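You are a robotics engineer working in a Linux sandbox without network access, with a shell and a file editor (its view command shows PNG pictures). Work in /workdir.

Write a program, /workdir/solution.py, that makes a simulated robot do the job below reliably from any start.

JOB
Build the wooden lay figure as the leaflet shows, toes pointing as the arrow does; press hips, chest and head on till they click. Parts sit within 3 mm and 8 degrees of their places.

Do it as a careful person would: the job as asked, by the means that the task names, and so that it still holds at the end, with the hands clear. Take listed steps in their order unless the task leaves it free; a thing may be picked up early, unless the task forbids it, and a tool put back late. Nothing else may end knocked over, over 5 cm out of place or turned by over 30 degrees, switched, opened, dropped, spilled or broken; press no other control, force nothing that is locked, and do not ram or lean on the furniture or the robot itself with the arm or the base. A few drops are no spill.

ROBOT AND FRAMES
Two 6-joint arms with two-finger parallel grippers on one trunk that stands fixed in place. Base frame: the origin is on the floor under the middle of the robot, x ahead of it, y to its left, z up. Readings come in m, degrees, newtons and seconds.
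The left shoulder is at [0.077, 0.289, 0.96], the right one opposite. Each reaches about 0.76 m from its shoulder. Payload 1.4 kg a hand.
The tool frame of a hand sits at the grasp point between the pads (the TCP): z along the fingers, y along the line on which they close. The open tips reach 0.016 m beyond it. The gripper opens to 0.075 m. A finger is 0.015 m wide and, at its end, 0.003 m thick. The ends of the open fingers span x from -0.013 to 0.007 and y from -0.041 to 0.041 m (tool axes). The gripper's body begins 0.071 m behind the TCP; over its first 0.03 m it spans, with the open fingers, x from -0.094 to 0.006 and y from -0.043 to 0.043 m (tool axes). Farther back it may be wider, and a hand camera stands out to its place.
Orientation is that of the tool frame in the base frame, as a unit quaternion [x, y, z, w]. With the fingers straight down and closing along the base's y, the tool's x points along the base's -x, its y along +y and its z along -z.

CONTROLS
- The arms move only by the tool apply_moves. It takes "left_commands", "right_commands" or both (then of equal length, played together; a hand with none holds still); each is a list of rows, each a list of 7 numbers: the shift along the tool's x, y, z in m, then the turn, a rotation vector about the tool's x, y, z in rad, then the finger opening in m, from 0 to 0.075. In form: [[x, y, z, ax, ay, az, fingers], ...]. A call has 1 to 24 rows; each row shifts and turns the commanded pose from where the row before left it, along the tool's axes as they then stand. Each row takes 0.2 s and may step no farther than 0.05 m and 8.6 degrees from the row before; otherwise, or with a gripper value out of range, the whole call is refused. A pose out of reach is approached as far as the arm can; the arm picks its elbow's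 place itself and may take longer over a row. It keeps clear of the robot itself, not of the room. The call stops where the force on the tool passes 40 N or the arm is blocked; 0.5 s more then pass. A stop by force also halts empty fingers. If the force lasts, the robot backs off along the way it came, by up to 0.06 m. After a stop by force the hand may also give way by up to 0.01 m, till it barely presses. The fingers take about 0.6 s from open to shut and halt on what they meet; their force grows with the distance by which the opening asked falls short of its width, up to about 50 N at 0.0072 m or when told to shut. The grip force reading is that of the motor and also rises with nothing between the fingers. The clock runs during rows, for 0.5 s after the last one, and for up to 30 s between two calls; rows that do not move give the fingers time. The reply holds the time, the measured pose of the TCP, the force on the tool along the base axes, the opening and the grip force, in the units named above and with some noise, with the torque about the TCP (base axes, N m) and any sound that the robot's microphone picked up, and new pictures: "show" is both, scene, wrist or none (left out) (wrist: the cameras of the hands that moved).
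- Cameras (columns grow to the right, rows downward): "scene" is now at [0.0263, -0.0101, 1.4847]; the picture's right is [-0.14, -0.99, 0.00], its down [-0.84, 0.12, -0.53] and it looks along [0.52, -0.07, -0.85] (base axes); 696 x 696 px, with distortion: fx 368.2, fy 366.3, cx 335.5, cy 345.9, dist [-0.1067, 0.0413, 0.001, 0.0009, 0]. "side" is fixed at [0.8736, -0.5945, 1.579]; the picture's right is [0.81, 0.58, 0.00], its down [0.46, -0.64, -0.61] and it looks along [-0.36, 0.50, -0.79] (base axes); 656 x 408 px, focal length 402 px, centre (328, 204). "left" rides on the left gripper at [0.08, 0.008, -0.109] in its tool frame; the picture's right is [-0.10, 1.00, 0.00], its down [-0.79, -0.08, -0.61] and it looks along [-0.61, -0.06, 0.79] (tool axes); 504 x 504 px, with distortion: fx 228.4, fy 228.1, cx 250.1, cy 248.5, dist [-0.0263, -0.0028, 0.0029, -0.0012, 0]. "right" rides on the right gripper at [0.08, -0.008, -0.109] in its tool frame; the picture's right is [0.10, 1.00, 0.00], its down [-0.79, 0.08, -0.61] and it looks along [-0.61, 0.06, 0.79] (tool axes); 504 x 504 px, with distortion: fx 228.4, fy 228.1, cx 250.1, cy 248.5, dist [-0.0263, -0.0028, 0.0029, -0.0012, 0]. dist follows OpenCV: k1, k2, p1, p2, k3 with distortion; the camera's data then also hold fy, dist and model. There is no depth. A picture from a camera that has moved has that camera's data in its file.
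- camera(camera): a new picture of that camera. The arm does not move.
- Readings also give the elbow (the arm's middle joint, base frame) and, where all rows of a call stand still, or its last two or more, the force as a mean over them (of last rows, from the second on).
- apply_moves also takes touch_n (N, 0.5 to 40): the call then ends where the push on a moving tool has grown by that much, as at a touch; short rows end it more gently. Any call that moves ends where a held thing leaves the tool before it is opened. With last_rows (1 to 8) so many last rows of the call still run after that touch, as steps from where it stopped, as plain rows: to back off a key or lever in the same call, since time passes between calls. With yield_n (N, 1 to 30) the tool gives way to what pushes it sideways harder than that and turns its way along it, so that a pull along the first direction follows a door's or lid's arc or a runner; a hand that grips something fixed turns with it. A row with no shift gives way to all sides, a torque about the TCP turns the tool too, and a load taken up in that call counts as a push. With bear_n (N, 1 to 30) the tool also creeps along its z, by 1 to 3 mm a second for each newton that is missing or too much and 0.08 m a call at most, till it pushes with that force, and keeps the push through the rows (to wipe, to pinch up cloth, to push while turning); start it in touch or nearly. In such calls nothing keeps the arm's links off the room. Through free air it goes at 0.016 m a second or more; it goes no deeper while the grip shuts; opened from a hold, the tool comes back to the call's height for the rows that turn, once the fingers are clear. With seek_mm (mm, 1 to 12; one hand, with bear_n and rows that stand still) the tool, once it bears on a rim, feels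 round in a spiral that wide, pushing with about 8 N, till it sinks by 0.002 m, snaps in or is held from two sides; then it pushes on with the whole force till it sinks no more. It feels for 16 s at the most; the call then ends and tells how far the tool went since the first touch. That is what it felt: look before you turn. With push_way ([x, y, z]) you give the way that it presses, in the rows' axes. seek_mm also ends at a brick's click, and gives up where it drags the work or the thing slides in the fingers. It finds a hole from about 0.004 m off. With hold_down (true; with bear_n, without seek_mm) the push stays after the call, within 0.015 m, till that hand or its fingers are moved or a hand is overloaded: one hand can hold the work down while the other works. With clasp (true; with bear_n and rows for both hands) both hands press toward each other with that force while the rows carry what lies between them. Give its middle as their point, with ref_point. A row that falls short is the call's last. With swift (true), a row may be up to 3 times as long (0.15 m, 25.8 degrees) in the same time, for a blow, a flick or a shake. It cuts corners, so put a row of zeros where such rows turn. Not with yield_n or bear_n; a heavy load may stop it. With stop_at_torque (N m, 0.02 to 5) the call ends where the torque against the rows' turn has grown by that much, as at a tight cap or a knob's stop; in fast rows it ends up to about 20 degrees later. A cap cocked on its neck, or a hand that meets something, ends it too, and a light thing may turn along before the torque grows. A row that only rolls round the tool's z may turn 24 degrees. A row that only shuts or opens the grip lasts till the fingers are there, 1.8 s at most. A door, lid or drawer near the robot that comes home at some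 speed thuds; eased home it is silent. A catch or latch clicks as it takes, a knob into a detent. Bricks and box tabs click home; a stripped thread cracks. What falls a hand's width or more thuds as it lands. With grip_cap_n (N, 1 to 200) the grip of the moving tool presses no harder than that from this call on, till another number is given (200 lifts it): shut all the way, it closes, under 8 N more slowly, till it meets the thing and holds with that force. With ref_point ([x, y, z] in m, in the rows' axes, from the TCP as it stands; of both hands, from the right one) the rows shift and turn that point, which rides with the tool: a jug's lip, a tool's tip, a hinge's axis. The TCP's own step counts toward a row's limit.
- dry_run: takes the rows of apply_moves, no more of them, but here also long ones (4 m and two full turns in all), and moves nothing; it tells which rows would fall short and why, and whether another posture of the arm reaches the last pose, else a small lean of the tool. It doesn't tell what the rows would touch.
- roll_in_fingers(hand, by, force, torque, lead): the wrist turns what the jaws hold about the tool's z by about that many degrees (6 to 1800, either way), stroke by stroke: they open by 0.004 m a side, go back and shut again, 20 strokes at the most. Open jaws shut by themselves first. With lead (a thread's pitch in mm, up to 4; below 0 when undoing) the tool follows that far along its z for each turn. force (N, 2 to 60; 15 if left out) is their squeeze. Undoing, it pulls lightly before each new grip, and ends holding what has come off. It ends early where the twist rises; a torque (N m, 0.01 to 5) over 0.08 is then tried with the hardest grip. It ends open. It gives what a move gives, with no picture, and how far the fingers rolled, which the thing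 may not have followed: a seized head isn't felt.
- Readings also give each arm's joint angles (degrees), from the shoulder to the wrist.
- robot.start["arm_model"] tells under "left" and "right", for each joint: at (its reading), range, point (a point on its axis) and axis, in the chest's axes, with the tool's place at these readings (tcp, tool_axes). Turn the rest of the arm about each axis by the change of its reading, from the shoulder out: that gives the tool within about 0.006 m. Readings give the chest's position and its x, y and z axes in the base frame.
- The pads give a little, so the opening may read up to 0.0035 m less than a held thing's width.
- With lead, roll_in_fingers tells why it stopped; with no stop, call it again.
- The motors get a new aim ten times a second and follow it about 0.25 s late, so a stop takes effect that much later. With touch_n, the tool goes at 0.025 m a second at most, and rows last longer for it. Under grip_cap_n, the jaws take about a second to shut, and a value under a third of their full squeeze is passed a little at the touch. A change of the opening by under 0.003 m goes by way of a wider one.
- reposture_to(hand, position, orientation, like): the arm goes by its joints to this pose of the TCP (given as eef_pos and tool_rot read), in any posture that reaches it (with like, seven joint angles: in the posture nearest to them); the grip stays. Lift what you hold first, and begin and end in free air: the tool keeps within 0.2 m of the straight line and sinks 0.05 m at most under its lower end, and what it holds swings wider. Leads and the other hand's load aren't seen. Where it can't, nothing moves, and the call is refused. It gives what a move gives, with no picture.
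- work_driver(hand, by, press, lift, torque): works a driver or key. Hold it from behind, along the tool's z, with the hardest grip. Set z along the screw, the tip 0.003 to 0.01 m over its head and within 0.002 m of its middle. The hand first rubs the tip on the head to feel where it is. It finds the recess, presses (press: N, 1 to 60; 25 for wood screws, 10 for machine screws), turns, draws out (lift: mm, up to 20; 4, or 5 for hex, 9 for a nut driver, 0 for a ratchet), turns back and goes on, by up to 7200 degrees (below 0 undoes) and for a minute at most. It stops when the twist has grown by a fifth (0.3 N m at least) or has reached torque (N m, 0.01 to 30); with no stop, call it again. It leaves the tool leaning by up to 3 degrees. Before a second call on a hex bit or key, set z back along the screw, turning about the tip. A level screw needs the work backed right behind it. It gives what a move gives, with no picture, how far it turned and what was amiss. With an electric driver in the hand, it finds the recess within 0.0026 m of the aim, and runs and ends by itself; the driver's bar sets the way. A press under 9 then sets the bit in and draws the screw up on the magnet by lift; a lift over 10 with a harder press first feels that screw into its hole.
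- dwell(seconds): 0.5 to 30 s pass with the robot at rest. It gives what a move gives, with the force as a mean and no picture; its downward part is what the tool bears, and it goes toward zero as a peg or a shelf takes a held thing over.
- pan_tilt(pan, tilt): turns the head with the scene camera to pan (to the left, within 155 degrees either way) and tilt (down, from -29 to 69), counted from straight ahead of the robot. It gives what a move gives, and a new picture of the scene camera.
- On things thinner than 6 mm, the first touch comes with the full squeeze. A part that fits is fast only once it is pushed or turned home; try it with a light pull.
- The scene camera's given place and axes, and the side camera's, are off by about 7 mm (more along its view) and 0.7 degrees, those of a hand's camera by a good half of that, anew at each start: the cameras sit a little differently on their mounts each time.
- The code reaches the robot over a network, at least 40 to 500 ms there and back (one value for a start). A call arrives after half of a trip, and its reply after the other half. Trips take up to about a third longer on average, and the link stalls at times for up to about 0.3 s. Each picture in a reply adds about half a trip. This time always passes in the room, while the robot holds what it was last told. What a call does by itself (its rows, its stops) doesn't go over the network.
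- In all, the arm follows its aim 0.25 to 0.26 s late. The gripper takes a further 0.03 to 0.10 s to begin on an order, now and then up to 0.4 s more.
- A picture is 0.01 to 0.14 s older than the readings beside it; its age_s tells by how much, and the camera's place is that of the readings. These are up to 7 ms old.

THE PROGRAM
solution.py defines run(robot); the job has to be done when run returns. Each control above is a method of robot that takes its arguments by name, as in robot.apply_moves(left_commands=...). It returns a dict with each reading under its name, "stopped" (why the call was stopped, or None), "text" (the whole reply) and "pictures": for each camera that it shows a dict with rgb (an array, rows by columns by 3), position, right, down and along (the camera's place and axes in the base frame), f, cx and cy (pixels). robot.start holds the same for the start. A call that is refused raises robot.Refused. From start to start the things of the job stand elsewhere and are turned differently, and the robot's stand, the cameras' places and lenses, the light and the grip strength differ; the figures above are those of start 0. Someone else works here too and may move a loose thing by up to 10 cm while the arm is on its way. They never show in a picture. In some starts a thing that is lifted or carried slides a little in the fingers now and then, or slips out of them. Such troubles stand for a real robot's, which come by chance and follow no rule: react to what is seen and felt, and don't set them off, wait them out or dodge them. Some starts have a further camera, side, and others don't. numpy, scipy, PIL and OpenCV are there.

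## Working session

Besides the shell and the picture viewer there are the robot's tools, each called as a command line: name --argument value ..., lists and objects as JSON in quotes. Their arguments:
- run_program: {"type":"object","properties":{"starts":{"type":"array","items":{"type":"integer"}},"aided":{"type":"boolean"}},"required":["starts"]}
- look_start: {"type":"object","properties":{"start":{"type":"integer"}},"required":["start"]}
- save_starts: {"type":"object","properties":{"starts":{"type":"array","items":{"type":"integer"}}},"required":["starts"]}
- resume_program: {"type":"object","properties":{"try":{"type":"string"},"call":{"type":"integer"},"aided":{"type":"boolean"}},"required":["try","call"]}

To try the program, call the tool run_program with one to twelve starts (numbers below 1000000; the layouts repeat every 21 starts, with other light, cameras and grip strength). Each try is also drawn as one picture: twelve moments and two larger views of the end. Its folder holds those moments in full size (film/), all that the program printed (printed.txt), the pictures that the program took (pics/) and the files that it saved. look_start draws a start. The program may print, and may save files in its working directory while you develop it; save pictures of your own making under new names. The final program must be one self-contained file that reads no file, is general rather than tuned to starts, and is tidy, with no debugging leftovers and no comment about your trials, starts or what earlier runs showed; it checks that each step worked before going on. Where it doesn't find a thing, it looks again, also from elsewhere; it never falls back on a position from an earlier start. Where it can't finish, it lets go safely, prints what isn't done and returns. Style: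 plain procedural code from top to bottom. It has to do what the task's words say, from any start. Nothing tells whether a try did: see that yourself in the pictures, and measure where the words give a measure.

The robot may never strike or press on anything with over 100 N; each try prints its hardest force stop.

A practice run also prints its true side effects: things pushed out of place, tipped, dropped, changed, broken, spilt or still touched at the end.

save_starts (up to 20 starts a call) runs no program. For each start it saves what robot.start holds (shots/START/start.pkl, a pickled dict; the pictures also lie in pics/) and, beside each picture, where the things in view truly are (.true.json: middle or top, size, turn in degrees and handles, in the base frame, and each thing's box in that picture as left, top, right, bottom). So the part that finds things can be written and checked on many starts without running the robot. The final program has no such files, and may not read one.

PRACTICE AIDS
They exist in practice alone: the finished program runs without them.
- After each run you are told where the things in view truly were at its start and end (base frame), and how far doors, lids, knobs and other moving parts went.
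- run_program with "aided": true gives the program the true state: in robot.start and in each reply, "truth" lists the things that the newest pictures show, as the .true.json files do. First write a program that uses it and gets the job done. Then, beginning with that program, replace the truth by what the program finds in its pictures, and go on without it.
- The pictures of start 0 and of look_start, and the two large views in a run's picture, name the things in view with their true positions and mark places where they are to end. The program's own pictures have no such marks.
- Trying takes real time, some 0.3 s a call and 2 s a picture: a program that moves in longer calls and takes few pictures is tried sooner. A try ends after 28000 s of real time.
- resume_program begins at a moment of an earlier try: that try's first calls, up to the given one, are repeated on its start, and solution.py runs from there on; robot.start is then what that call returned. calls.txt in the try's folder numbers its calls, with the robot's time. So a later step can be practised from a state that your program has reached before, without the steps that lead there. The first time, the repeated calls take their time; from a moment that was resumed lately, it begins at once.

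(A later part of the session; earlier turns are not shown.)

```bash
cd /workdir && cat src/90_run.py && cat tools/g.sh && cat /tmp/hy.py
```

```text
# ---------------------------------------------------------------------------------------------------- the job

MOST_STALLS = 7


def stand_spot():
    """The best spot for the stand, which may be where it is now, and the parts that are in the way there."""
    parts, here = world.things[1:], pose(world.stand)[:3, 3]
    spots = np.r_[[here], grid(np.arange(.4, .58, .005), np.arange(-.12, .121, .01), [MAT_TOP])]
    gaps = np.array([room_round(spots, moved(pose(t), t.shape.spheres)) - STAND_RADIUS for t in parts])
    movable = np.array([[t.removals < 2] for t in parts])
    cost = norm(spots - STAND_PLACE) + np.where(movable, .01 * (gaps < .02), .1 * np.exp(-gaps / .02)).sum(0)
    free = on_mat(spots, -.068) & (room_round(spots, room_spheres(world.things)) > .08) & (movable | (gaps > .008)).all(0)
    k = np.r_[cost[0] - .015, np.where(free, cost, np.inf)[1:]].argmin()
    return spots[k], [t for t, gap in zip(parts, gaps[:, k]) if gap < .02 and t.removals < 2]


def place_stand():
    """Sets the stand where both arms reach it well, with one rod toward each of them. Parts in its way go first."""
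    spot, in_way = stand_spot()
    while in_way:
        move_aside(in_way[0], spot)
        spot, in_way = stand_spot()
    if norm(spot - pose(world.stand)[:3, 3]) > MM or abs(pose(world.stand)[X, X]) > .25:
        move = plan_shift(world.stand, [shift(spot) @ turn(Z, yaw * DEG) for yaw in (-90, 90)])
        if not np.isfinite(move.cost):
            raise Setback('no grip moves the stand')
        trace('stand to', move.rest[:3, 3], move.cost)
        pick(world.stand, move)
        put_down(world.stand, move.rest)


def add_part(steps):
    """Makes one move toward filling one of these seats. A wooden hand's turn shows best from above, before it is gripped."""
    thing, step, move = plan_step(steps)
    if not np.isfinite(move.cost):
        return make_room(thing)
    if thing.kind == 'hand' and move.rest is None:
        loosen(thing, spread(0, [0, 0, 3]), apply(thing.T, thing.shape.middle))
        for view in look_closely(apply(pose(thing), thing.shape.middle)):
            confirm([view], (thing, ON_TABLE))
    pick(thing, move)
    if move.rest is None:
        thread(thing, step)
    else:
        put_down(thing, move.rest)


def build():
    """Goes on with the leaflet from wherever the figure stands. At the end, and again if it has been shaken since,
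    the parts that can turn the wrong way are looked at once more."""
    if not any(step.thing for step in world.steps):
        place_stand()
    for _ in range(150):
        empty = [step for step in world.steps if not step.thing]
        unsure = [step for step in world.steps if step.thing and not step.good and step.mends < 3]
        joint = likeliest_open()
        if joint:
            if joint.presses > 5:
                return
            press(joint)
        elif unsure:
            unsure[0].mends += 1
            inspect(unsure[0])
            if not unsure[0].good and unsure[0].mends < 3:
                mend(unsure[0])
        elif empty:
            add_part([step for step in empty if step.kind == empty[0].kind])
        elif world.pops not in world.reviews and len(world.reviews) < 3:
            world.reviews.append(world.pops)
            for step in world.steps:
                if step.kind == 'foot' or step.kind == 'hand' and world.pops:
                    step.good, step.mends = False, 0
        else:
            return


def clear_away():
    """Puts down what the hands hold and takes them out of the way."""
    for hand in HANDS:
        withdraw(hand)
    go_home(*[hand for hand in HANDS if not held(hand)])
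    for hand in HANDS:
        if held(hand):
            set_aside(held(hand))
            go_home(hand)


def set_up(robot):
    world.robot, world.joints, world.opening, world.random = robot, {}, {}, np.random.default_rng(0)
    world.sag, world.sounds, world.pops = {h: USUAL_SAG for h in HANDS}, [], 0
    world.surveyed, world.reviews = False, []
    start_estimate()
    note(robot.start)
    world.aim, world.sent, world.grip, world.push = {}, {}, {h: WIDEST for h in HANDS}, {h: np.zeros(3) for h in HANDS}
    world.tint = {camera: np.ones(3) for camera in MOUNTS}
    world.mount = {h: inverse(read_pose(robot.start, h)) @ camera_pose(robot.start['pictures'][h]) for h in HANDS}
    world.steps = leaflet_steps()
    for hand in HANDS:
        take_command(hand)


def recover(thorough):
    """Frees the hands and finds out where everything is now."""
    if not world.surveyed:
        survey()
    clear_away()
    take_stock(thorough)
    for hand in HANDS:
        take_command(hand)


def work():
    """Builds the figure, and starts again from what it finds after each setback, as long as it gets on."""
    stalls = 0
    while stalls < MOST_STALLS:
        done = sum(step.thing is not None for step in world.steps)
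        try:
            recover(thorough=stalls % 3 == 2)
            return build()
        except (Setback, world.robot.Refused, ValueError) as setback:
            print('Setback:', setback)
            trace('CAUGHT', setback)
            stalls = 0 if sum(step.thing is not None for step in world.steps) > done else stalls + 1


def run(robot):
    set_up(robot)
    work()
    for _ in range(3):
        try:
            clear_away()
            break
        except (Setback, robot.Refused) as setback:
            print('Setback:', setback)
    faults = [f'{s.kind}: may not sit right' if s.thing else f'{s.kind}: not on' for s in world.steps if not s.good]
    faults += ['a joint of the trunk has not clicked'] * (open_joints() > 0)
    print('Not done: ' + '; '.join(faults) if faults else 'The figure is built.')
#!/bin/bash
# tools/g.sh RUN FROM TO [grep -v pattern]
awk -v a=$2 -v b=$3 '{n=substr($0,2,4)+0} n>=a && n<=b' /workdir/runs/$1/log/trace.txt | grep -Ev "${4:-stock| found }" | sed -E 's/ cpu *[0-9]+//; s/ +/ /g; s/^\[ ?/[/' | uniq | cut -c1-${W:-140}
import sys,re,json; sys.path.insert(0,'/workdir/dev')
from snap import *
for f in sorted(sum([glob.glob(f'/workdir/runs/{p}*/log/trace.txt') for p in sys.argv[1:]],[])):
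    run=f.split('/')[-3]; L=open(f).read().split('\n'); k=int(run.split('start')[1])%21
    truth=[t for t in pickle.load(open(f'/workdir/shots/{k}/start.pkl','rb')).get('truth',[])] or [t for g in glob.glob(f'/workdir/shots/{k}/pics/*.true.json') for t in (lambda j:j if isinstance(j,list) else j['things'])(json.load(open(g)))]
    truth=[t for t in truth if 'hand' in t['name']]
    for i,l in enumerate(L):
        if re.search(r'\]\s+pick hand',l):
            n=int(l[1:5]); thing,move=snap(run,n,'pick'); p=pose(thing); y0=heading(p[:2,0])/DEG
            t=min(truth,key=lambda t:norm(np.array(t['centre'][:2])-p[:2,3])); ok=norm(np.array(t['centre'][:2])-p[:2,3])<.025
            nxt=[m for m in L[i+1:i+14] if re.search(r'\]\s+(thread|put_down) hand',m)]
            if not nxt: continue
            m=int(nxt[0][1:5]); a=snap(run,m,'thread' if 'thread' in nxt[0] else 'put_down'); th=a[0]; y1=heading(pose(th)[:2,0])/DEG; g=grasp_of(th)
            ops=[]
            for c in range(n,m+1):
                name,kw,e=call(run,c)
                if kw.get('grip_cap_n'): at(run,c); T=pose(move.hand); yt=heading(T[:2,1])/DEG-90; op=e[move.hand+'_opening']
            res=[re.sub(r'.*\[(.*)\]',r'\1',x).split()[-1] for x in L[i:i+75] if 'seated hand' in x][:2] if 'thread' in nxt[0] else 'rest'
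            w=lambda a:round((a+90)%180-90,1)
            print(run,n,move.hand[0],'tilt',round(np.degrees(np.arccos(-move.hold[2,2]))),f'op {op*1e3:.1f}',*(('survey',w(y0-t['yaw']),'tool-true',w(yt-t['yaw'])) if ok else ('tool-rest',w(yt-y0))),'inhand',w(heading(g[:2,1])/DEG-90),res)
```

```bash
cd /workdir && grep -n "CAUGHT" runs/034_start43/log/trace.txt | cut -c1-150; grep -n "CAUGHT" runs/034_start58/log/trace.txt | cut -c1-150; cat src/75_survey.py
```

```text
176:[ 231    556s cpu 108] CAUGHT the fingers do not get to the knee
201:[ 263    656s cpu 151] CAUGHT the knee jams on its rod
520:[ 724   1690s cpu 234] CAUGHT the upper arm jams on its rod
74:[  84    217s cpu  40] CAUGHT the fingers do not get to the foot
115:[ 146    368s cpu  56] CAUGHT the foot is held too awkwardly
128:[ 165    422s cpu  64] CAUGHT the fingers did not shut on the foot
167:[ 225    572s cpu  75] CAUGHT the foot jams on its rod
354:[ 507   1298s cpu 134] CAUGHT the thigh is not where it should be
585:[ 843   2090s cpu 189] CAUGHT the upper arm jams on its rod
605:[ 864   2144s cpu 192] CAUGHT the fingers did not shut on the upper arm
619:[ 874   2167s cpu 194] CAUGHT no grip takes the upper arm to its place
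630:[ 878   2176s cpu 196] CAUGHT no grip takes the upper arm to its place
649:[ 914   2252s cpu 204] CAUGHT no grip takes the upper arm to its place
660:[ 918   2261s cpu 205] CAUGHT no grip takes the upper arm to its place
671:[ 921   2266s cpu 206] CAUGHT no grip takes the upper arm to its place
690:[ 957   2342s cpu 212] CAUGHT no grip takes the upper arm to its place
701:[ 961   2351s cpu 214] CAUGHT no grip takes the upper arm to its place


# ---------------------------------------------------------------------------------------------------- looking round

SURVEY = {'right': [(-.12, -.36, -35, 55), (.08, -.3, 10, 40), (.05, -.12, 40, 50), (-.14, -.14, -20, 70), (-.1, .05, 20, 45)],
          'left': [(-.12, .36, 35, 55), (-.03, .25, -35, 45), (-.16, .12, 20, 70), (-.03, -.02, -10, 40), (-.14, -.14, -25, 50)]}


def look_down(hand, target, swing, dip, distance):
    """A view of a place on the table from about this side, this steeply and this far; none if the arm has no way."""
    wish = aimed(heading(target - SHOULDER[hand]) + swing * DEG, (90 - dip) * DEG)[:3, Z]
    go_home(OTHER[hand])
    spheres, hiders = np.vstack([room_spheres(), arm_at(OTHER[hand], HOME[OTHER[hand]], WIDEST)]), present_spheres()
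    try:
        travel(hand, viewpoint(hand, target[None], lambda d, r: 5 * norm(d - wish) + 12 * abs(r - distance), spheres,
                               hiders=hiders[norm(hiders[:, :2] - target[:2]) > .03] * [1, 1, 1, distance < .2]), WIDEST)
    except NoWay:
        return []
    return look(hand)


def look_round():
    """Views from both hands that cover the mat; they differ a little from time to time."""
    return [view for hand in HANDS for x, y, swing, dip in SURVEY[hand]
            for view in look_down(hand, apply(pose(world.mat), np.array([x, y, 0])), swing + world.random.normal() * 8, dip, .3)]


def look_closely(place):
    """Two near views of a place on the table."""
    for hand in sorted(HANDS, key=lambda h: -SIDE[h] * place[Y]):
        views = [view for swing, dip in ((25, 70), (-30, 42)) for view in look_down(hand, place, swing * SIDE[hand], dip, .15)]
        if views:
            break
    return views


def fit_in_turn(views, sources, rounds):
    """Fits views that were taken one after the other, with the arms moving in between."""
    for view in views:
        for hand in HANDS:
            age_play(hand, np.ones(6))
        fit_outlines([view], sources, rounds)
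    for hand in HANDS:
        age_play(hand, np.full(6, 3))
    for view in views:
        place_camera(view)


def identify(views):
    """Finds the lost things in the views. What leaves doubt is looked at closely and judged once more."""
    seen = []
    for last in False, False, False, True:
        sought = lost()
        if not sought:
            break
        last_places = np.array([pose(t)[:3, 3] for t in sought])
        strays = sorted(recognise(views, sought), key=lambda place: norm(last_places - place).min())[:2 * len(lost())]
        doubted = [t for t in sought if t.state != 'lost' and t.doubted]
        places = [apply(pose(t), t.shape.middle) for t in doubted] + strays
        places = [place for place in places if all(norm(place - other) > .025 for other in seen)]
        if last or not places:
            break
        for place in sorted(places, key=lambda place: place[Y]):
            views = views + look_closely(place)
            seen.append(place)
        for thing in doubted:
            thing.state = 'lost'
    for thing in present():
        thing.doubted = False


def survey():
    """Finds the mat and the parts, and with them the errors of the arms and cameras."""
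    for thing in world.things:
        thing.state = 'lost'
    go_home(*HANDS)
    note(world.robot.pan_tilt(pan=-5, tilt=55))
    scene, = look('scene')
    T, _ = find_mat([scene], on_plane(.6, 0, 0), np.arange(-70, 71, 3) * DEG, .35, .01)
    anchor(world.mat, 'fixed', None, T, spread([15, 15, 0], [0, 0, 2]))
    views = [scene] + look_round()
    balance(views)
    views = [classify(view) for view in views]
    for things, doubt, rounds in ([world.stand], 8, 8), (world.things, 3, 5):
        recognise(views[:len(things)], things)
        for thing in present():
            loosen(thing, spread([doubt, doubt, 0], 0))
        world.P[:len(ROBOT_DOUBT), :len(ROBOT_DOUBT)] += np.diag((ROBOT_DOUBT / 3) ** 2)
        loosen(world.mat, spread([5, 5, 0], [0, 0, .5]))
        fit_in_turn(views, (fingertips, mat_edges, features), rounds)
        for thing in world.things:
            thing.state = 'lost'
    identify(views)
    world.surveyed = True


def take_stock(thorough):
    """Checks with the scene camera that the loose things are where they should be, and looks for those that are not."""
    go_home(*HANDS)
    scene, = look('scene')
    fit_outlines([scene], (features,))
    unsure = [step for step in world.steps if step.thing and step.thing.doubted]
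    for thing in present():
        shown, share = support(thing, [scene])
        trace_low(thing, shown, share)
        if thing.doubted and thing.state != 'held' and thing is not world.stand or thing.state == 'loose' and shown > 7 and share < .3:
            thing.state = 'lost'
    if lost() and not thorough:
        identify([scene])
    if lost() or thorough:
        views = [scene] + look_round()
        for thing in [t for t in present() if thorough and t.state == 'loose' and t is not world.stand]:
            thing.state = 'lost'
        identify(views)
    for step in unsure:
        if step.thing.state == 'lost':
            step.thing.doubted = False
            mount(step.thing, step)
        else:
            step.thing, step.mends = None, 0
    if lost():
        raise Setback(f'the {lost()[0].kind} cannot be found')


def contrast(view, piece, pixels):
    """How much more of the piece's wood lies just inside these outline points than just outside."""
    image = view.material[piece.material]
    return sum(sample(image, pixels - d * piece.normals) - sample(image, pixels + d * piece.normals) for d in (1.5, 3)) / 2


def wooden_pieces(views, thing):
    return [(view, f) for view in views for f in features(view) if part_of(f.thing, thing) and f.material in (LIGHT, DARK, SOMBRE)]


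def find_turn(views, thing):
    """Turns a mounted thing's estimate about its rod to where its outline best matches the wood in the views."""
    poses, scores = thing.T @ turn(Z, np.arange(0, 360 // thing.shape.ways, 10) * DEG), []
    for thing.T in poses:
        contrasts = np.concatenate([np.zeros(20)] + [contrast(v, f, f.pixels) for v, f in wooden_pieces(views, thing)])
        scores.append(contrasts.mean())
    trace('  turn', np.array(scores))
    thing.T = poses[np.argmax(scores)]


def hunt(views, thing, sigma):
    """Moves a thing's estimate, by about sigma at most, to where its outline best matches the wood in the views."""
    axes, pivot = pose(thing.parent)[:3, :3], shift(thing.shape.middle)
    for scale in 1, .6, .3, .15:
        steps = world.random.normal(size=(500, 6)) * sigma * scale * np.linspace(0, 1.5, 500)[:, None]
        steps[:, 3:] = steps[:, 3:] @ free_turns(thing)
        middle, score = (pose(thing) @ pivot)[:3, 3], -np.square(steps / (sigma + 1e-9)).sum(1) * 20
        for view, f in wooden_pieces(views, thing):
            points = f.points + (steps[:, None, :3] + np.cross(steps[:, None, 3:], (f.points - middle) @ axes)) @ axes.T
            score += contrast(view, f, project(view, points.reshape(-1, 3))[0].reshape(len(steps), -1, 2)).sum(1)
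        thing.T = nudged(thing.T @ pivot, steps[score.argmax()]) @ inverse(pivot)


def refit(views, *doubts):
    """Fits the views, allowing each (thing, sigma) to have moved that much or, if that fits clearly better, much more.
    Returns the things that cannot be fitted; the estimate then stays as it was."""
    x, P, poses = world.x, world.P, [thing.T for thing, _ in doubts]

    def restore():
        world.x, world.P = x.copy(), P.copy()
        for (thing, _), T in zip(doubts, poses):
            thing.T = T
        for view in views:
            place_camera(view)

    def attempt(wide):
        restore()
        for (thing, sigma), search in zip(doubts, wide):
            spins = thing.state == 'mounted' and thing.shape.ways and not thing.parent.press
            if search:
                find_turn(views, thing) if spins else hunt(views, thing, 10 * sigma)
            loosen(thing, sigma * (2 if spins else 5) ** search, apply(thing.T, thing.shape.middle * (not spins)))
        fit_outlines(views)
        shown, shares = np.array([support(thing, views) for thing, _ in doubts]).T
        return shown, np.where(shown < 8, 1, shares)

    shown, shares = attempt([False] * len(doubts))
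    wide = shares < .8
    if wide.any():
        now_shown, now_shares = attempt(wide)
        gained = wide & (now_shown * now_shares > shown * shares + np.minimum(.3 * shown, 7.5))
        if (gained != wide).any():
            attempt(gained)
        shares = np.maximum(shares, now_shares)
    misfits = [thing for (thing, _), share in zip(doubts, shares) if share < .55]
    if misfits:
        restore()
    return misfits


def confirm(views, *doubts):
    for thing in refit(views, *doubts):
        thing.doubted = thing.state != 'mounted'
        raise Setback(f'the {thing.kind} is not where it should be')
```

```bash
cd /workdir && W=170 tools/g.sh 034_start43 225 345 XXX
```

```text
[227 548s] fit r knee 30/0.87
[228 550s] miss [-2.55 -1.24 -1.48]
[229 552s] miss [-3.74 0.16 -0.77]
[230 554s] miss [-4.34 0.61 0.13]
[231 556s] miss [-4.13 -0.26 -0.37]
[231 556s] SETBACK the fingers do not get to the knee
[231 556s] CAUGHT the fingers do not get to the knee
[231 556s] recover
[234 566s] take_stock 
[237 568s] pick knee@[0.399, 0.201, 0.739] lean0 left cost 3.0 tilt 22
[239 604s] fit l knee 25/1.00
[242 611s] fit l knee 30/0.90
[243 614s] miss [-0.15 -0.36 -0.31]
[247 620s] fit l knee 22/1.00 open 16.6
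[247 620s] thread knee@[0.401, 0.199, 0.764] lean2 knee seat [0.416, 0.01, 0.821]
[250 628s] fit l+r knee 19/0.89 stand 66/0.89 open 16.6
[253 633s] fit l+r knee 19/0.84 stand 66/0.85 open 16.6
[254 636s] aim [1.37 0.73 7.08] [0. 0. 0.]
[255 638s] aim [0.11 0.48 5.79] [0. 0. 0.]
[256 640s] lower [81.66 0.46 -0.13 82.28] [1.6, -0.9, 0.3]
[257 642s] lower [76.73 0.53 0.17 77.69] [1.4, -0.5, -0.2]
[258 644s] lower [71.8 0.45 0.46 74.83] [0.6, 0.4, 0.0]
[259 644s] fit l+r knee 28/0.89 stand 66/0.88 open 16.6
[259 644s] mouth [ 0.49 0.21 -6.82]
[259 644s] seat knee@[0.416, 0.009, 0.895] lean2 knee seat [0.416, 0.01, 0.821] 
[260 648s] lower [49.99 1.14 -0.04 51.96] [-0.8, 1.5, -1.6]
[261 651s] lower [25.99 0.98 -0.11 29.34] [0.3, 0.1, 0.1]
[262 654s] lower [ 2. 0.86 0.24 23.54] [0.3, 1.8, 7.9]
[263 656s] SETBACK the knee jams on its rod
[263 656s] CAUGHT the knee jams on its rod
[263 656s] recover
[267 668s] take_stock 
[268 669s] stock shin 0.0 0.0
[268 669s] stock knee 3.0 0.33
[270 671s] inspect knee seat [0.416, 0.01, 0.821]
[273 680s] fit l+r knee 32/0.97 stand 126/0.90
[273 680s] seated knee [-0.61 0. ]
[273 680s] pick knee@[0.573, 0.441, 0.738] lean94 left cost 11.7 tilt 105 REST
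[277 711s] fit l knee 25/1.00
[280 719s] fit l knee 29/1.00
[281 722s] miss [ 0.71 1.73 -2.57]
[282 724s] miss [ 1.09 1.06 -0.15]
[283 725s] miss [-1.43 -3.94 4.76]
[284 728s] miss [-1.41 -0.52 2.94]
[288 735s] fit l knee 18/1.00 open 16.2
[288 735s] put_down knee@[0.571, 0.439, 0.765] lean95 
[291 742s] fit l knee 18/1.00 open 16.2
[296 753s] fit l knee 14/0.86
[296 753s] pick knee@[0.382, -0.199, 0.739] lean0 left cost 2.9 tilt 52
[298 757s] fit l knee 15/1.00
[301 764s] fit l knee 12/1.00
[302 766s] miss [-3.34 -0.78 -1.03]
[303 768s] miss [-3.59 0.67 0.18]
[304 770s] miss [-3.88 0.43 0.43]
[305 772s] miss [-3.81 0.06 0.43]
[309 778s] fit l knee 14/0.79 open 16.5
[309 778s] thread knee@[0.38, -0.192, 0.757] lean3 knee seat [0.415, -0.026, 0.821]
[312 787s] fit l+r knee 25/0.92 stand 84/0.83 open 16.5
[315 793s] fit l+r knee 26/0.92 stand 87/0.85 open 16.5
[316 796s] aim [ 0.86 -0.42 3.69] [-0. 0. 0.]
[317 797s] aim [ 0.49 -0.13 3.66] [-0. 0. 0.]
[318 799s] lower [80.24 0.79 0.17 81.76] [0.7, -0.8, 2.1]
[319 801s] lower [76.02 1.09 0.64 81.45] [-0.3, -1.3, 3.2]
[320 802s] fit l+r knee 26/0.92 stand 90/0.88 open 16.5
[320 802s] mouth [1.29 0.74 0.42]
[323 808s] fit l+r knee 26/0.92 stand 84/0.83 open 16.5
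[326 815s] fit l+r knee 26/0.92 stand 90/0.84 open 16.5
[327 818s] aim [-0.06 -0.08 2.87] [-0. 0. 0.]
[328 820s] lower [77.73 -0.19 0.14 81.82] [1.2, -2.3, 3.9]
[329 821s] fit l+r knee 26/0.85 stand 93/0.88 open 16.5
[329 821s] mouth [0.08 0.13 0.36]
[332 827s] fit l+r knee 26/0.92 stand 88/0.82 open 16.5
[335 833s] fit l+r knee 26/0.85 stand 91/0.87 open 16.5
[336 836s] aim [-0.51 0.26 3.24] [-0.46 1.74 0. ]
[337 838s] lower [79.96 0.48 0.79 81.64] [0.3, -0.3, 2.1]
[338 840s] lower [75.88 0.04 2.44 78.4 ] [-1.0, 0.4, 1.4]
[339 842s] lower [71.8 0.02 2.64 78.24] [0.9, -1.5, 3.4]
[340 843s] fit l+r knee 18/1.00 stand 93/0.90 open 15.6
[340 843s] mouth [-1.92 9.41 -1.79]
[343 850s] fit l+r knee 22/0.91 stand 91/0.85 open 15.6
```

```bash
cd /workdir && W=170 tools/g.sh 034_start43 343 470 XXX; cat tools/show.py
```

```text
[343 850s] fit l+r knee 22/0.91 stand 91/0.85 open 15.6
[346 857s] fit l+r knee 18/0.83 stand 106/0.92 open 15.6
[347 860s] aim [-0.29 -0.5 3.84] [ 0.46 -1.74 -0. ]
[348 862s] lower [80.36 -0.66 -0.61 79.46] [-0.6, -1.4, 0.7]
[349 864s] lower [76.08 0.25 -0.2 75.2 ] [0.8, -0.4, 0.3]
[350 866s] lower [71.8 -0.27 -0.09 71.98] [-0.2, 0.0, 0.8]
[351 866s] fit l+r knee 18/0.89 stand 112/0.88 open 15.6
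[351 866s] mouth [-0.56 -0.17 -9.09]
[351 866s] seat knee@[0.414, -0.025, 0.893] lean1 knee seat [0.416, -0.025, 0.821] 
[352 870s] lower [48.47 0.92 -0.49 49.3 ] [0.3, 0.0, -0.7]
[353 873s] lower [25.24 1.2 -0.97 27.42] [2.9, -2.9, 0.7]
[354 876s] lower [ 2. 1.61 -0.58 2.82] [0.8, -0.2, 1.0]
[355 876s] ['heard: thud'] None
[357 881s] fit l+r knee 17/0.00 stand 122/0.84
[357 881s] seated knee [ 0. -0.]
[357 881s] pick thigh@[0.572, 0.316, 0.739] lean0 left cost 0.5 tilt 30
[361 898s] fit l thigh 59/1.00
[364 904s] fit l thigh 70/0.87
[365 907s] miss [ 1.78 -0.08 0.67]
[369 913s] fit l thigh 44/0.75 open 21.2
[369 913s] thread thigh@[0.57, 0.316, 0.76] lean0 thigh seat [0.416, 0.011, 0.835]
[372 920s] fit l+r thigh 62/0.79 stand 92/0.95 open 21.2
[375 927s] fit l+r thigh 63/0.83 stand 91/0.97 open 21.2
[376 930s] aim [-0.38 -0.64 3.35] [ 0. 0. -0.]
[377 932s] lower [66.04 -0.08 0.11 66.47] [1.4, -0.4, -0.2]
[378 934s] lower [61.92 0.18 0.69 64.42] [0.0, -0.4, 0.1]
[379 936s] lower [57.8 0.32 0.36 61.27] [2.5, -2.0, 1.8]
[380 936s] fit l+r thigh 61/0.79 stand 92/0.93 open 21.2
[380 936s] mouth [-0.08 -0.09 -5.99]
[380 936s] seat thigh@[0.416, 0.01, 0.896] lean0 thigh seat [0.416, 0.01, 0.835] 
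[381 941s] lower [41.21 0.42 0.52 47.12] [1.2, -0.2, 0.1]
[382 944s] lower [21.6 0.26 0.88 26.93] [-0.1, 0.0, 0.5]
[383 946s] lower [2. 0.53 0.82 7.04] [-1.3, -0.4, 0.8]
[386 951s] fit l+r thigh 87/0.98 stand 103/0.83
[386 951s] seated thigh [-0.8 -0. ]
[386 951s] pick thigh@[0.612, 0.166, 0.739] lean0 left cost 0.8 tilt 30
[389 959s] fit l thigh 59/1.00
[392 966s] fit l thigh 70/0.79
[393 969s] miss [-1.59 0.2 -1.51]
[394 970s] miss [-1.33 -0.23 -1.08]
[398 977s] fit l thigh 44/0.89 open 19.6
[398 977s] thread thigh@[0.618, 0.164, 0.749] lean9 thigh seat [0.416, -0.025, 0.835]
[401 984s] fit l+r thigh 60/0.90 stand 111/0.95 open 19.6
[404 991s] fit l+r thigh 65/0.92 stand 92/0.96 open 19.6
[405 994s] aim [ 1.06 -0.81 4.95] [0. 0. 0.]
[406 995s] aim [ 1.05 -0.59 4.08] [0. 0. 0.]
[407 997s] aim [ 1.29 -1.17 3.82] [0. 0. 0.]
[408 998s] aim [-0.82 0.09 3.88] [0. 0. 0.]
[409 1000s] lower [66.38 -0.32 0.57 69.14] [0.5, -0.2, 1.1]
[410 1002s] lower [62.09 0.19 0.88 64.76] [0.9, 0.2, 0.3]
[411 1004s] lower [57.8 -0.69 0.46 60.81] [-0.3, -0.6, 1.2]
[412 1005s] fit l+r thigh 66/0.92 stand 96/0.98 open 19.6
[412 1005s] mouth [-0.77 0.54 -6.14]
[412 1005s] seat thigh@[0.416, -0.025, 0.896] lean0 thigh seat [0.416, -0.026, 0.835] 
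[413 1009s] lower [41.11 -0.2 0.84 44.02] [0.3, -0.8, 0.7]
[414 1011s] lower [21.55 0.12 0.92 26.33] [-1.3, -0.1, 0.4]
[415 1014s] lower [ 2. -0.15 0.99 6.86] [3.7, -3.0, 1.2]
[418 1019s] fit l+r thigh 54/0.96 stand 110/0.91
[418 1019s] seated thigh [-15.27 0. ]
[418 1019s] inspect thigh seat [0.416, -0.026, 0.835]
[423 1036s] fit l+r thigh 44/1.00 stand 71/0.93
[423 1036s] seated thigh [-14.69 0. ]
[423 1036s] mend thigh seat [0.416, -0.025, 0.835]
[426 1047s] fit r stand 64/0.89
[429 1055s] fit r stand 63/0.92
[430 1058s] miss [-0.01 2.4 0.19]
[431 1060s] miss [-0.47 0.08 1.47]
[434 1065s] seat thigh@[0.415, -0.024, 0.821] lean1 thigh seat [0.415, -0.026, 0.835] 
[437 1070s] fit l+r thigh 27/1.00 stand 64/0.94
[437 1070s] seated thigh [-14.41 0. ]
[437 1070s] inspect thigh seat [0.415, -0.026, 0.835]
[441 1083s] fit l+r thigh 44/1.00 stand 72/0.92
[441 1083s] seated thigh [-14.5 0. ]
[441 1083s] mend thigh seat [0.416, -0.025, 0.835]
[444 1095s] fit l stand 63/0.87
[447 1102s] fit l stand 64/0.84
[448 1105s] miss [ 0.64 0.75 -0.05]
[451 1109s] seat thigh@[0.416, -0.026, 0.82] lean0 thigh seat [0.416, -0.026, 0.835] 
[454 1114s] fit l+r thigh 26/0.88 stand 64/0.88
[454 1114s] seated thigh [-15.55 0. ]
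[454 1114s] inspect thigh seat [0.416, -0.026, 0.835]
[458 1129s] fit l+r thigh 50/1.00 stand 75/0.96
[458 1129s] seated thigh [-14.77 0. ]
[458 1129s] pick hips@[0.462, -0.258, 0.739] lean0 right cost 1.8 tilt 22
[461 1142s] fit r hips 63/0.86
[464 1148s] fit r hips 70/0.74
[465 1152s] miss [1.81 0.37 0.57]
[469 1159s] fit r hips 60/0.90 open 5.5
[469 1159s] thread hips@[0.457, -0.26, 0.764] lean2 hips seat [0.416, -0.008, 0.889]
# python tools/show.py COLS SCALE crop(x0,y0,x1,y1|-) run:call[,call..] ...
import sys,glob,cv2; sys.path.insert(0,'/workdir/tools'); from mont import mont
cols,scale,box=int(sys.argv[1]),float(sys.argv[2]),sys.argv[3]; ims=[]
for a in sys.argv[4:]:
    run,calls=a.split(':')
    for c in calls.split(','):
        lo,hi=(map(int,c.split('-')) if '-' in c else (int(c),int(c)))
        for n in range(lo,hi+1):
            for f in sorted(glob.glob((f'/workdir/runs/{run}' if run!='rp' else '/tmp/rp')+f'/log/{n:04d}_*.jpg')):
                im=cv2.imread(f)
                if box!='-': x0,y0,x1,y1=map(int,box.split(',')); im=im[y0:y1,x0:x1].copy()
                cv2.putText(im,run[-7:]+' '+f.split('/')[-1][:-4],(3,14),0,.45,(0,255,255),1); ims.append(im)
mont(ims,cols,'/workdir/view/a.png',scale)
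```

```bash
cd /workdir && python tools/show.py 4 1.3 100,100,400,400 034_start43:340,346,351,357
```

```text
(no output)
```

View /workdir/view/a.png

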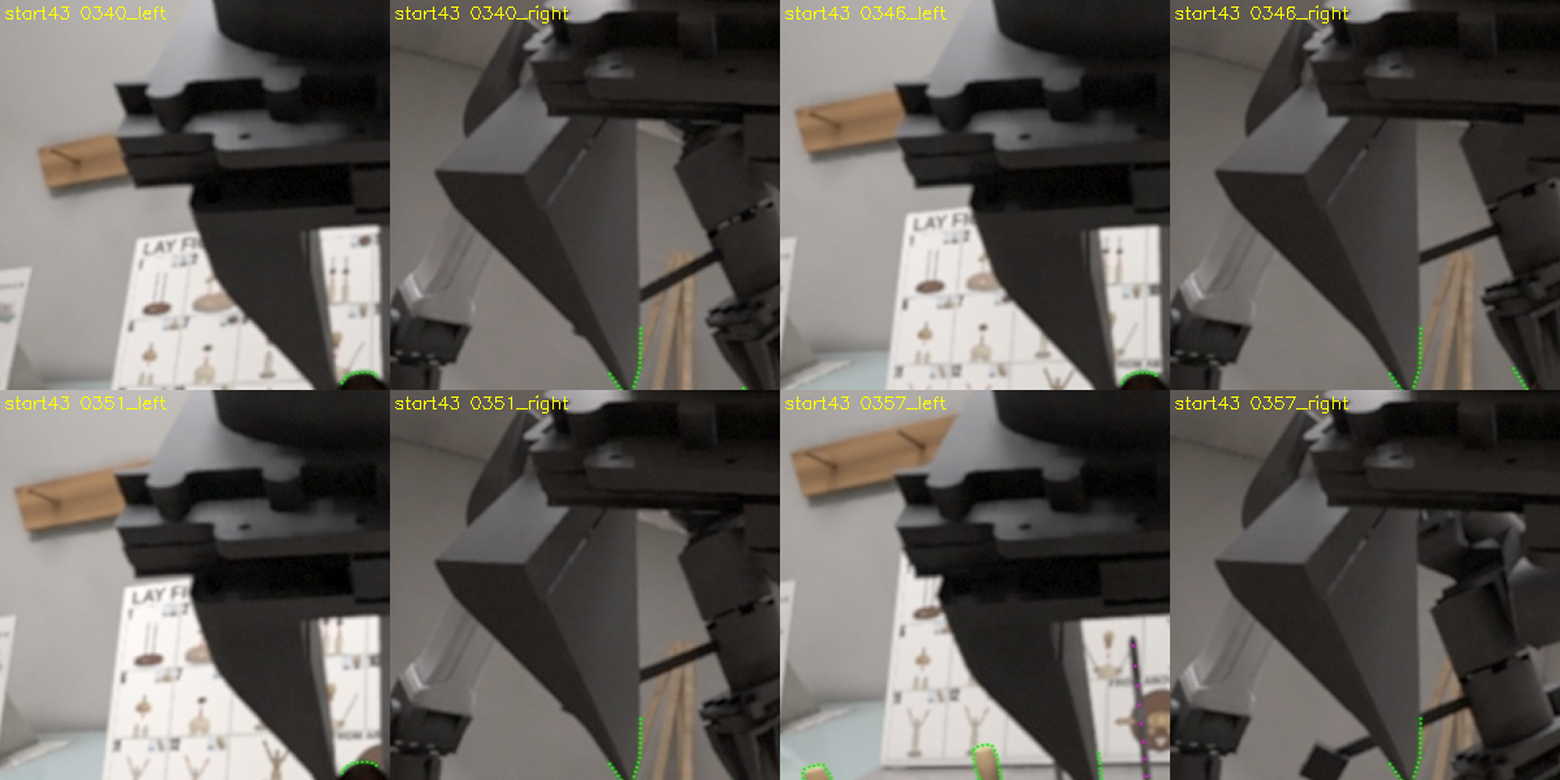

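```bash
cd /workdir && python tools/show.py 4 1.0 200,280,590,620 034_start43:329,335,340,346,351,357
```

```text
(no output)
```

View /workdir/view/a.png

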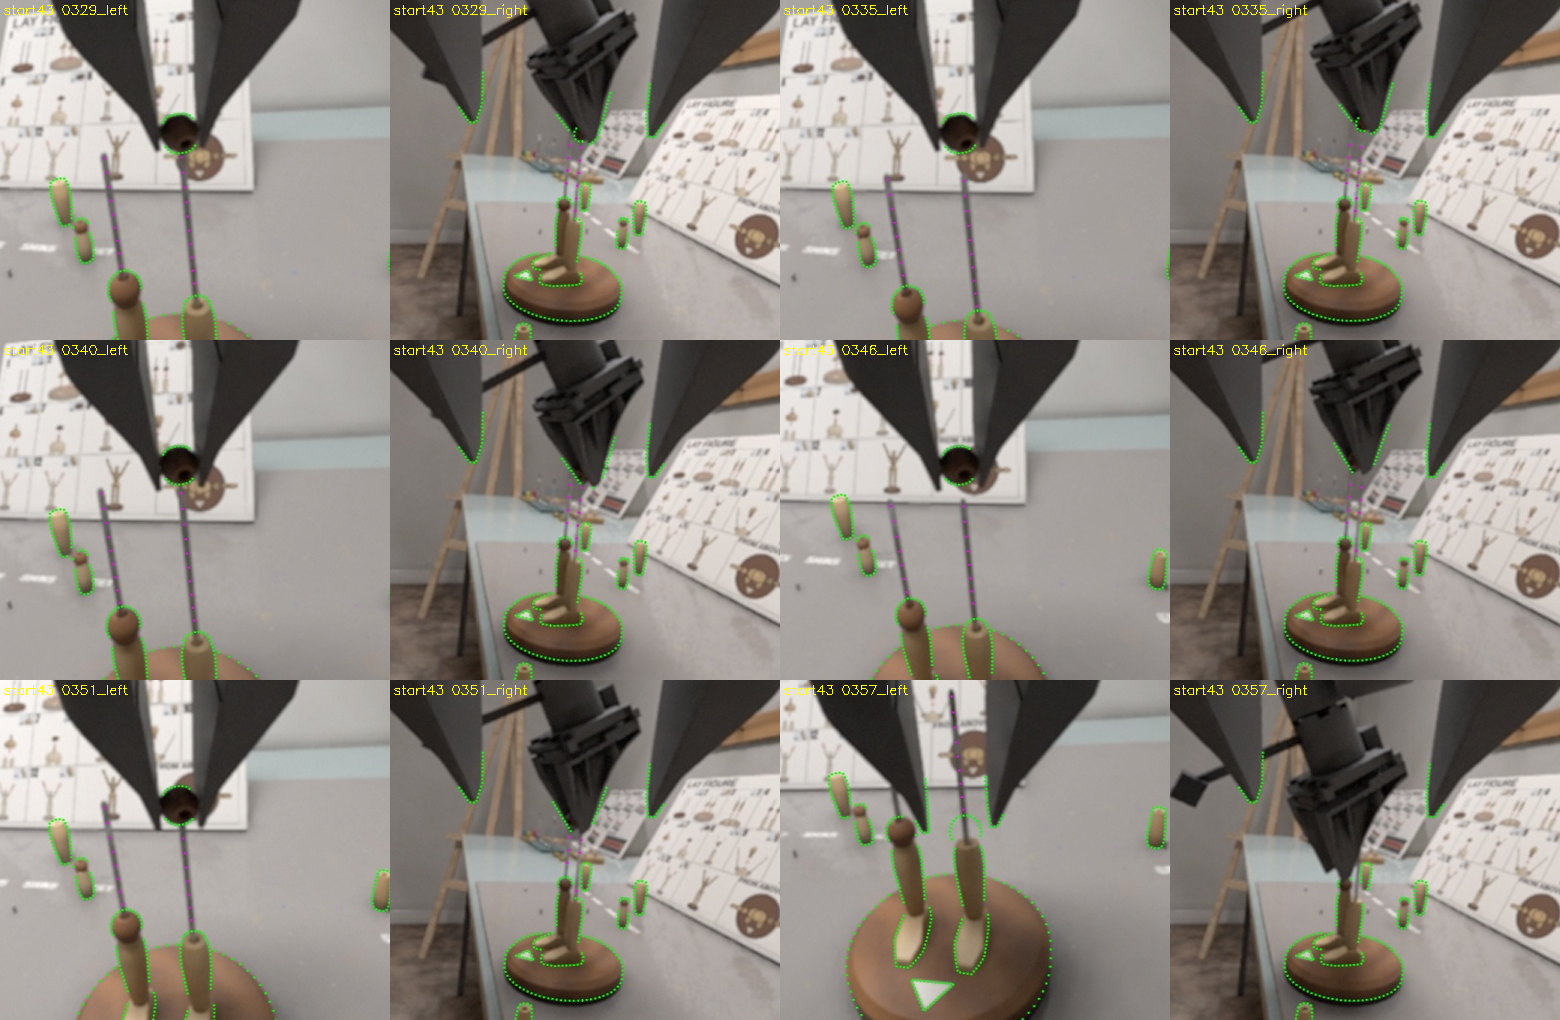

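```bash
cd /workdir && python - <<'E'
import sys,glob,cv2; sys.path.insert(0,'/workdir/tools'); from mont import mont
import pickle
sys.path.insert(0,'/workdir/dev')
E
cat dev/hooks.py | head -90; cat dev/snap.py
```

```text
# ==== development hooks (not part of the final program) ====
import pickle as _pk, time as _tm, os as _os, sys as _sys, traceback as _tb
cv2.setNumThreads(1)
np.set_printoptions(precision=2, suppress=True, linewidth=220, legacy='1.25')
_D = Record(n=0, depth=0, save=True, t0=_tm.time(), snap=0, out=_sys.stdout)
def trace(*a):
    print(f"[{_D.n:4d} {getattr(world, 'reply', {}).get('time', 0):6.0f}s cpu{_tm.process_time():4.0f}]" + '  ' * _D.depth, *a, flush=True, file=_D.out)
def trace_low(thing, shown, share):
    if share < .6: trace('  stock', thing.kind, shown, round(share, 2))
class _Timeout(BaseException): pass
class _Logged:
    def __init__(s, robot):
        s.robot, s.start, s.Refused = robot, robot.start, robot.Refused; _os.makedirs('log', exist_ok=True); s.keep('start', {}, robot.start)
    def keep(s, name, kw, r):
        if not _D.save: return
        e = {k: v for k, v in r.items() if k != 'pictures'}
        e['pictures'] = {c: dict(p, rgb=cv2.imencode('.png', np.ascontiguousarray(p['rgb'], np.uint8))[1]) for c, p in (r.get('pictures') or {}).items() if c != 'side'}
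        _pk.dump((name, kw, e), open(f'log/{_D.n:04d}.pkl', 'wb'))
    def __getattr__(s, name):
        def call(**kw):
            if _tm.time() - _D.t0 > 5000: raise _Timeout()
            r = getattr(s.robot, name)(**kw); _D.n += 1; s.keep(name, kw, r)
            snd = [l for l in r.get('text', '').split('\n') if 'sound' in l or 'heard' in l]
            if snd or r.get('stopped'): trace('   ', snd, r.get('stopped'))
            return r
        return call
def _snapshot(name, args):
    if _D.save:
        _pk.dump(({k: v for k, v in vars(world).items() if k not in ('robot', 'reply')}, args), open(f'log/{_D.n:04d}_{name}.snap', 'wb'))
def _say(a):
    if hasattr(a, 'kind') and hasattr(a, 'state'): return f'{a.kind}@{np.round(pose(a)[:3, 3], 3).tolist()}' + (f' lean{np.degrees(np.arccos(np.clip(pose(a)[2, 2], -1, 1))):.0f}')
    if hasattr(a, 'hold'): return f"{a.hand} cost {a.cost:.1f} tilt {np.degrees(np.arccos(np.clip(-a.hold[2, 2], -1, 1))):.0f}" + (' REST' if a.rest is not None else '')
    if hasattr(a, 'length'): return f'{a.kind} seat {np.round(pose(a)[:3, 3], 3).tolist()}'
    return a if isinstance(a, str) else ''
def _wrap(name):
    f = globals()[name]
    def g(*a, **k):
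        trace(name, *[_say(x) for x in a]) if name != 'add_part' else None; _snapshot(name, a); _D.depth += 1
        try: return f(*a, **k)
        except Setback as e: trace('SETBACK', e); raise
        except ValueError: _tb.print_exc(file=_D.out); raise
        finally: _D.depth -= 1
    globals()[name] = g
for _n in ('survey', 'place_stand', 'add_part', 'pick', 'put_down', 'thread', 'recover', 'take_stock', 'set_aside', 'mend', 'inspect', 'seat', 'press', 'make_room'):
    if _n in globals(): _wrap(_n)
def _draw(v, k=1.5):
    im = cv2.resize((255 * (v.rgb[..., ::-1] / 255.) ** .7).astype(np.uint8), None, fx=k, fy=k, interpolation=cv2.INTER_CUBIC)
    for f in features(v) + fingertips(v):
        for p in np.round(((f.pixels + .5) * k - .5) * 16).astype(np.int32): cv2.circle(im, (int(p[0]), int(p[1])), 9, (0, 255, 0) if f.material is not None else (255, 0, 255), -1, cv2.LINE_AA, 4)
    return im[::-1, ::-1] if v.camera != 'scene' else im
_refit = refit
def refit(views, *doubts, **k):
    try: return _refit(views, *doubts, **k)
    finally:
        trace('  fit', '+'.join(v.camera[0] for v in views), *[f'{t.kind} {support(t, views)[0]:.0f}/{support(t, views)[1]:.2f}' for t, _ in doubts], *[f'open {world.opening[h] * 1e3:.1f}' for h in HANDS if held(h)])
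        for v in views:
            place_camera(v); cv2.imwrite(f'log/{_D.n:04d}_{v.camera}.jpg', _draw(v))
_survey = survey
def survey():
    _survey(); trace(*[_say(t) if t.state != 'lost' else t.kind + ' LOST' for t in world.things])
    for h in HANDS: trace(h, world.x[six(OFFSETS[h])] / DEG, world.x[six(TOOLS[h])][:3] * 1e3)
_run = run
def run(robot):
    if _D.save: _os.makedirs('log', exist_ok=True); _D.out = open('log/trace.txt', 'w')
    try: _run(_Logged(robot))
    except (Exception, _Timeout) as e: _tb.print_exc(file=_D.out); print('EXC', repr(e)[:150])
    import resource; trace('end; real', round(_tm.time() - _D.t0), 'MB', resource.getrusage(resource.RUSAGE_SELF).ru_maxrss // 1024)
import sys,glob,pickle,os; sys.path.insert(0,'/workdir/dev')
import full; from full import *
full._D.save=False
def snap(run,n,name=''):
    f=[f for f in sorted(glob.glob(f'/workdir/runs/{run}/log/*{name}.snap'),key=lambda f:(os.path.basename(f)[:4],os.path.getmtime(f))) if int(os.path.basename(f)[:4])<=n][-1]
    w,args=pickle.load(open(f,'rb')); vars(world).update(w)
    for t in world.things: t.shape=SHAPES[t.kind]
    return args
def call(run,n):
    name,kw,e=pickle.load(open(f'/workdir/runs/{run}/log/{n:04d}.pkl','rb'))
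    for p in e['pictures'].values(): p['rgb']=cv2.imdecode(p['rgb'],1)
    return name,kw,e
def at(run,n):
    e=call(run,n)[2]
    for h in HANDS: world.joints[h]=joints_for(h,read_pose(e,h)); world.opening[h]=e[h+'_opening']
    return e
def gaps(hand,limit=.012):
    T=pose(hand); out=[]
    for name,piece in zip('f1 f2 f3 f1 f2 f3 body wrist cam bracket'.split(),hand_pieces(hand,world.opening[hand])):
        for t in present():
            s=moved(inverse(T)@pose(t),t.shape.spheres); g=(outside(piece,s[:,:3])-s[:,3]).min()
            if g<limit: out.append(f'{name}-{t.kind} {g*1e3:.1f}')
    return out
if __name__=='__main__':
    run,hand,a,b=sys.argv[1],sys.argv[2],int(sys.argv[3]),int(sys.argv[4]); snap(run,a)
    for n in range(a,b+1): at(run,n); print(n,gaps(hand))
```

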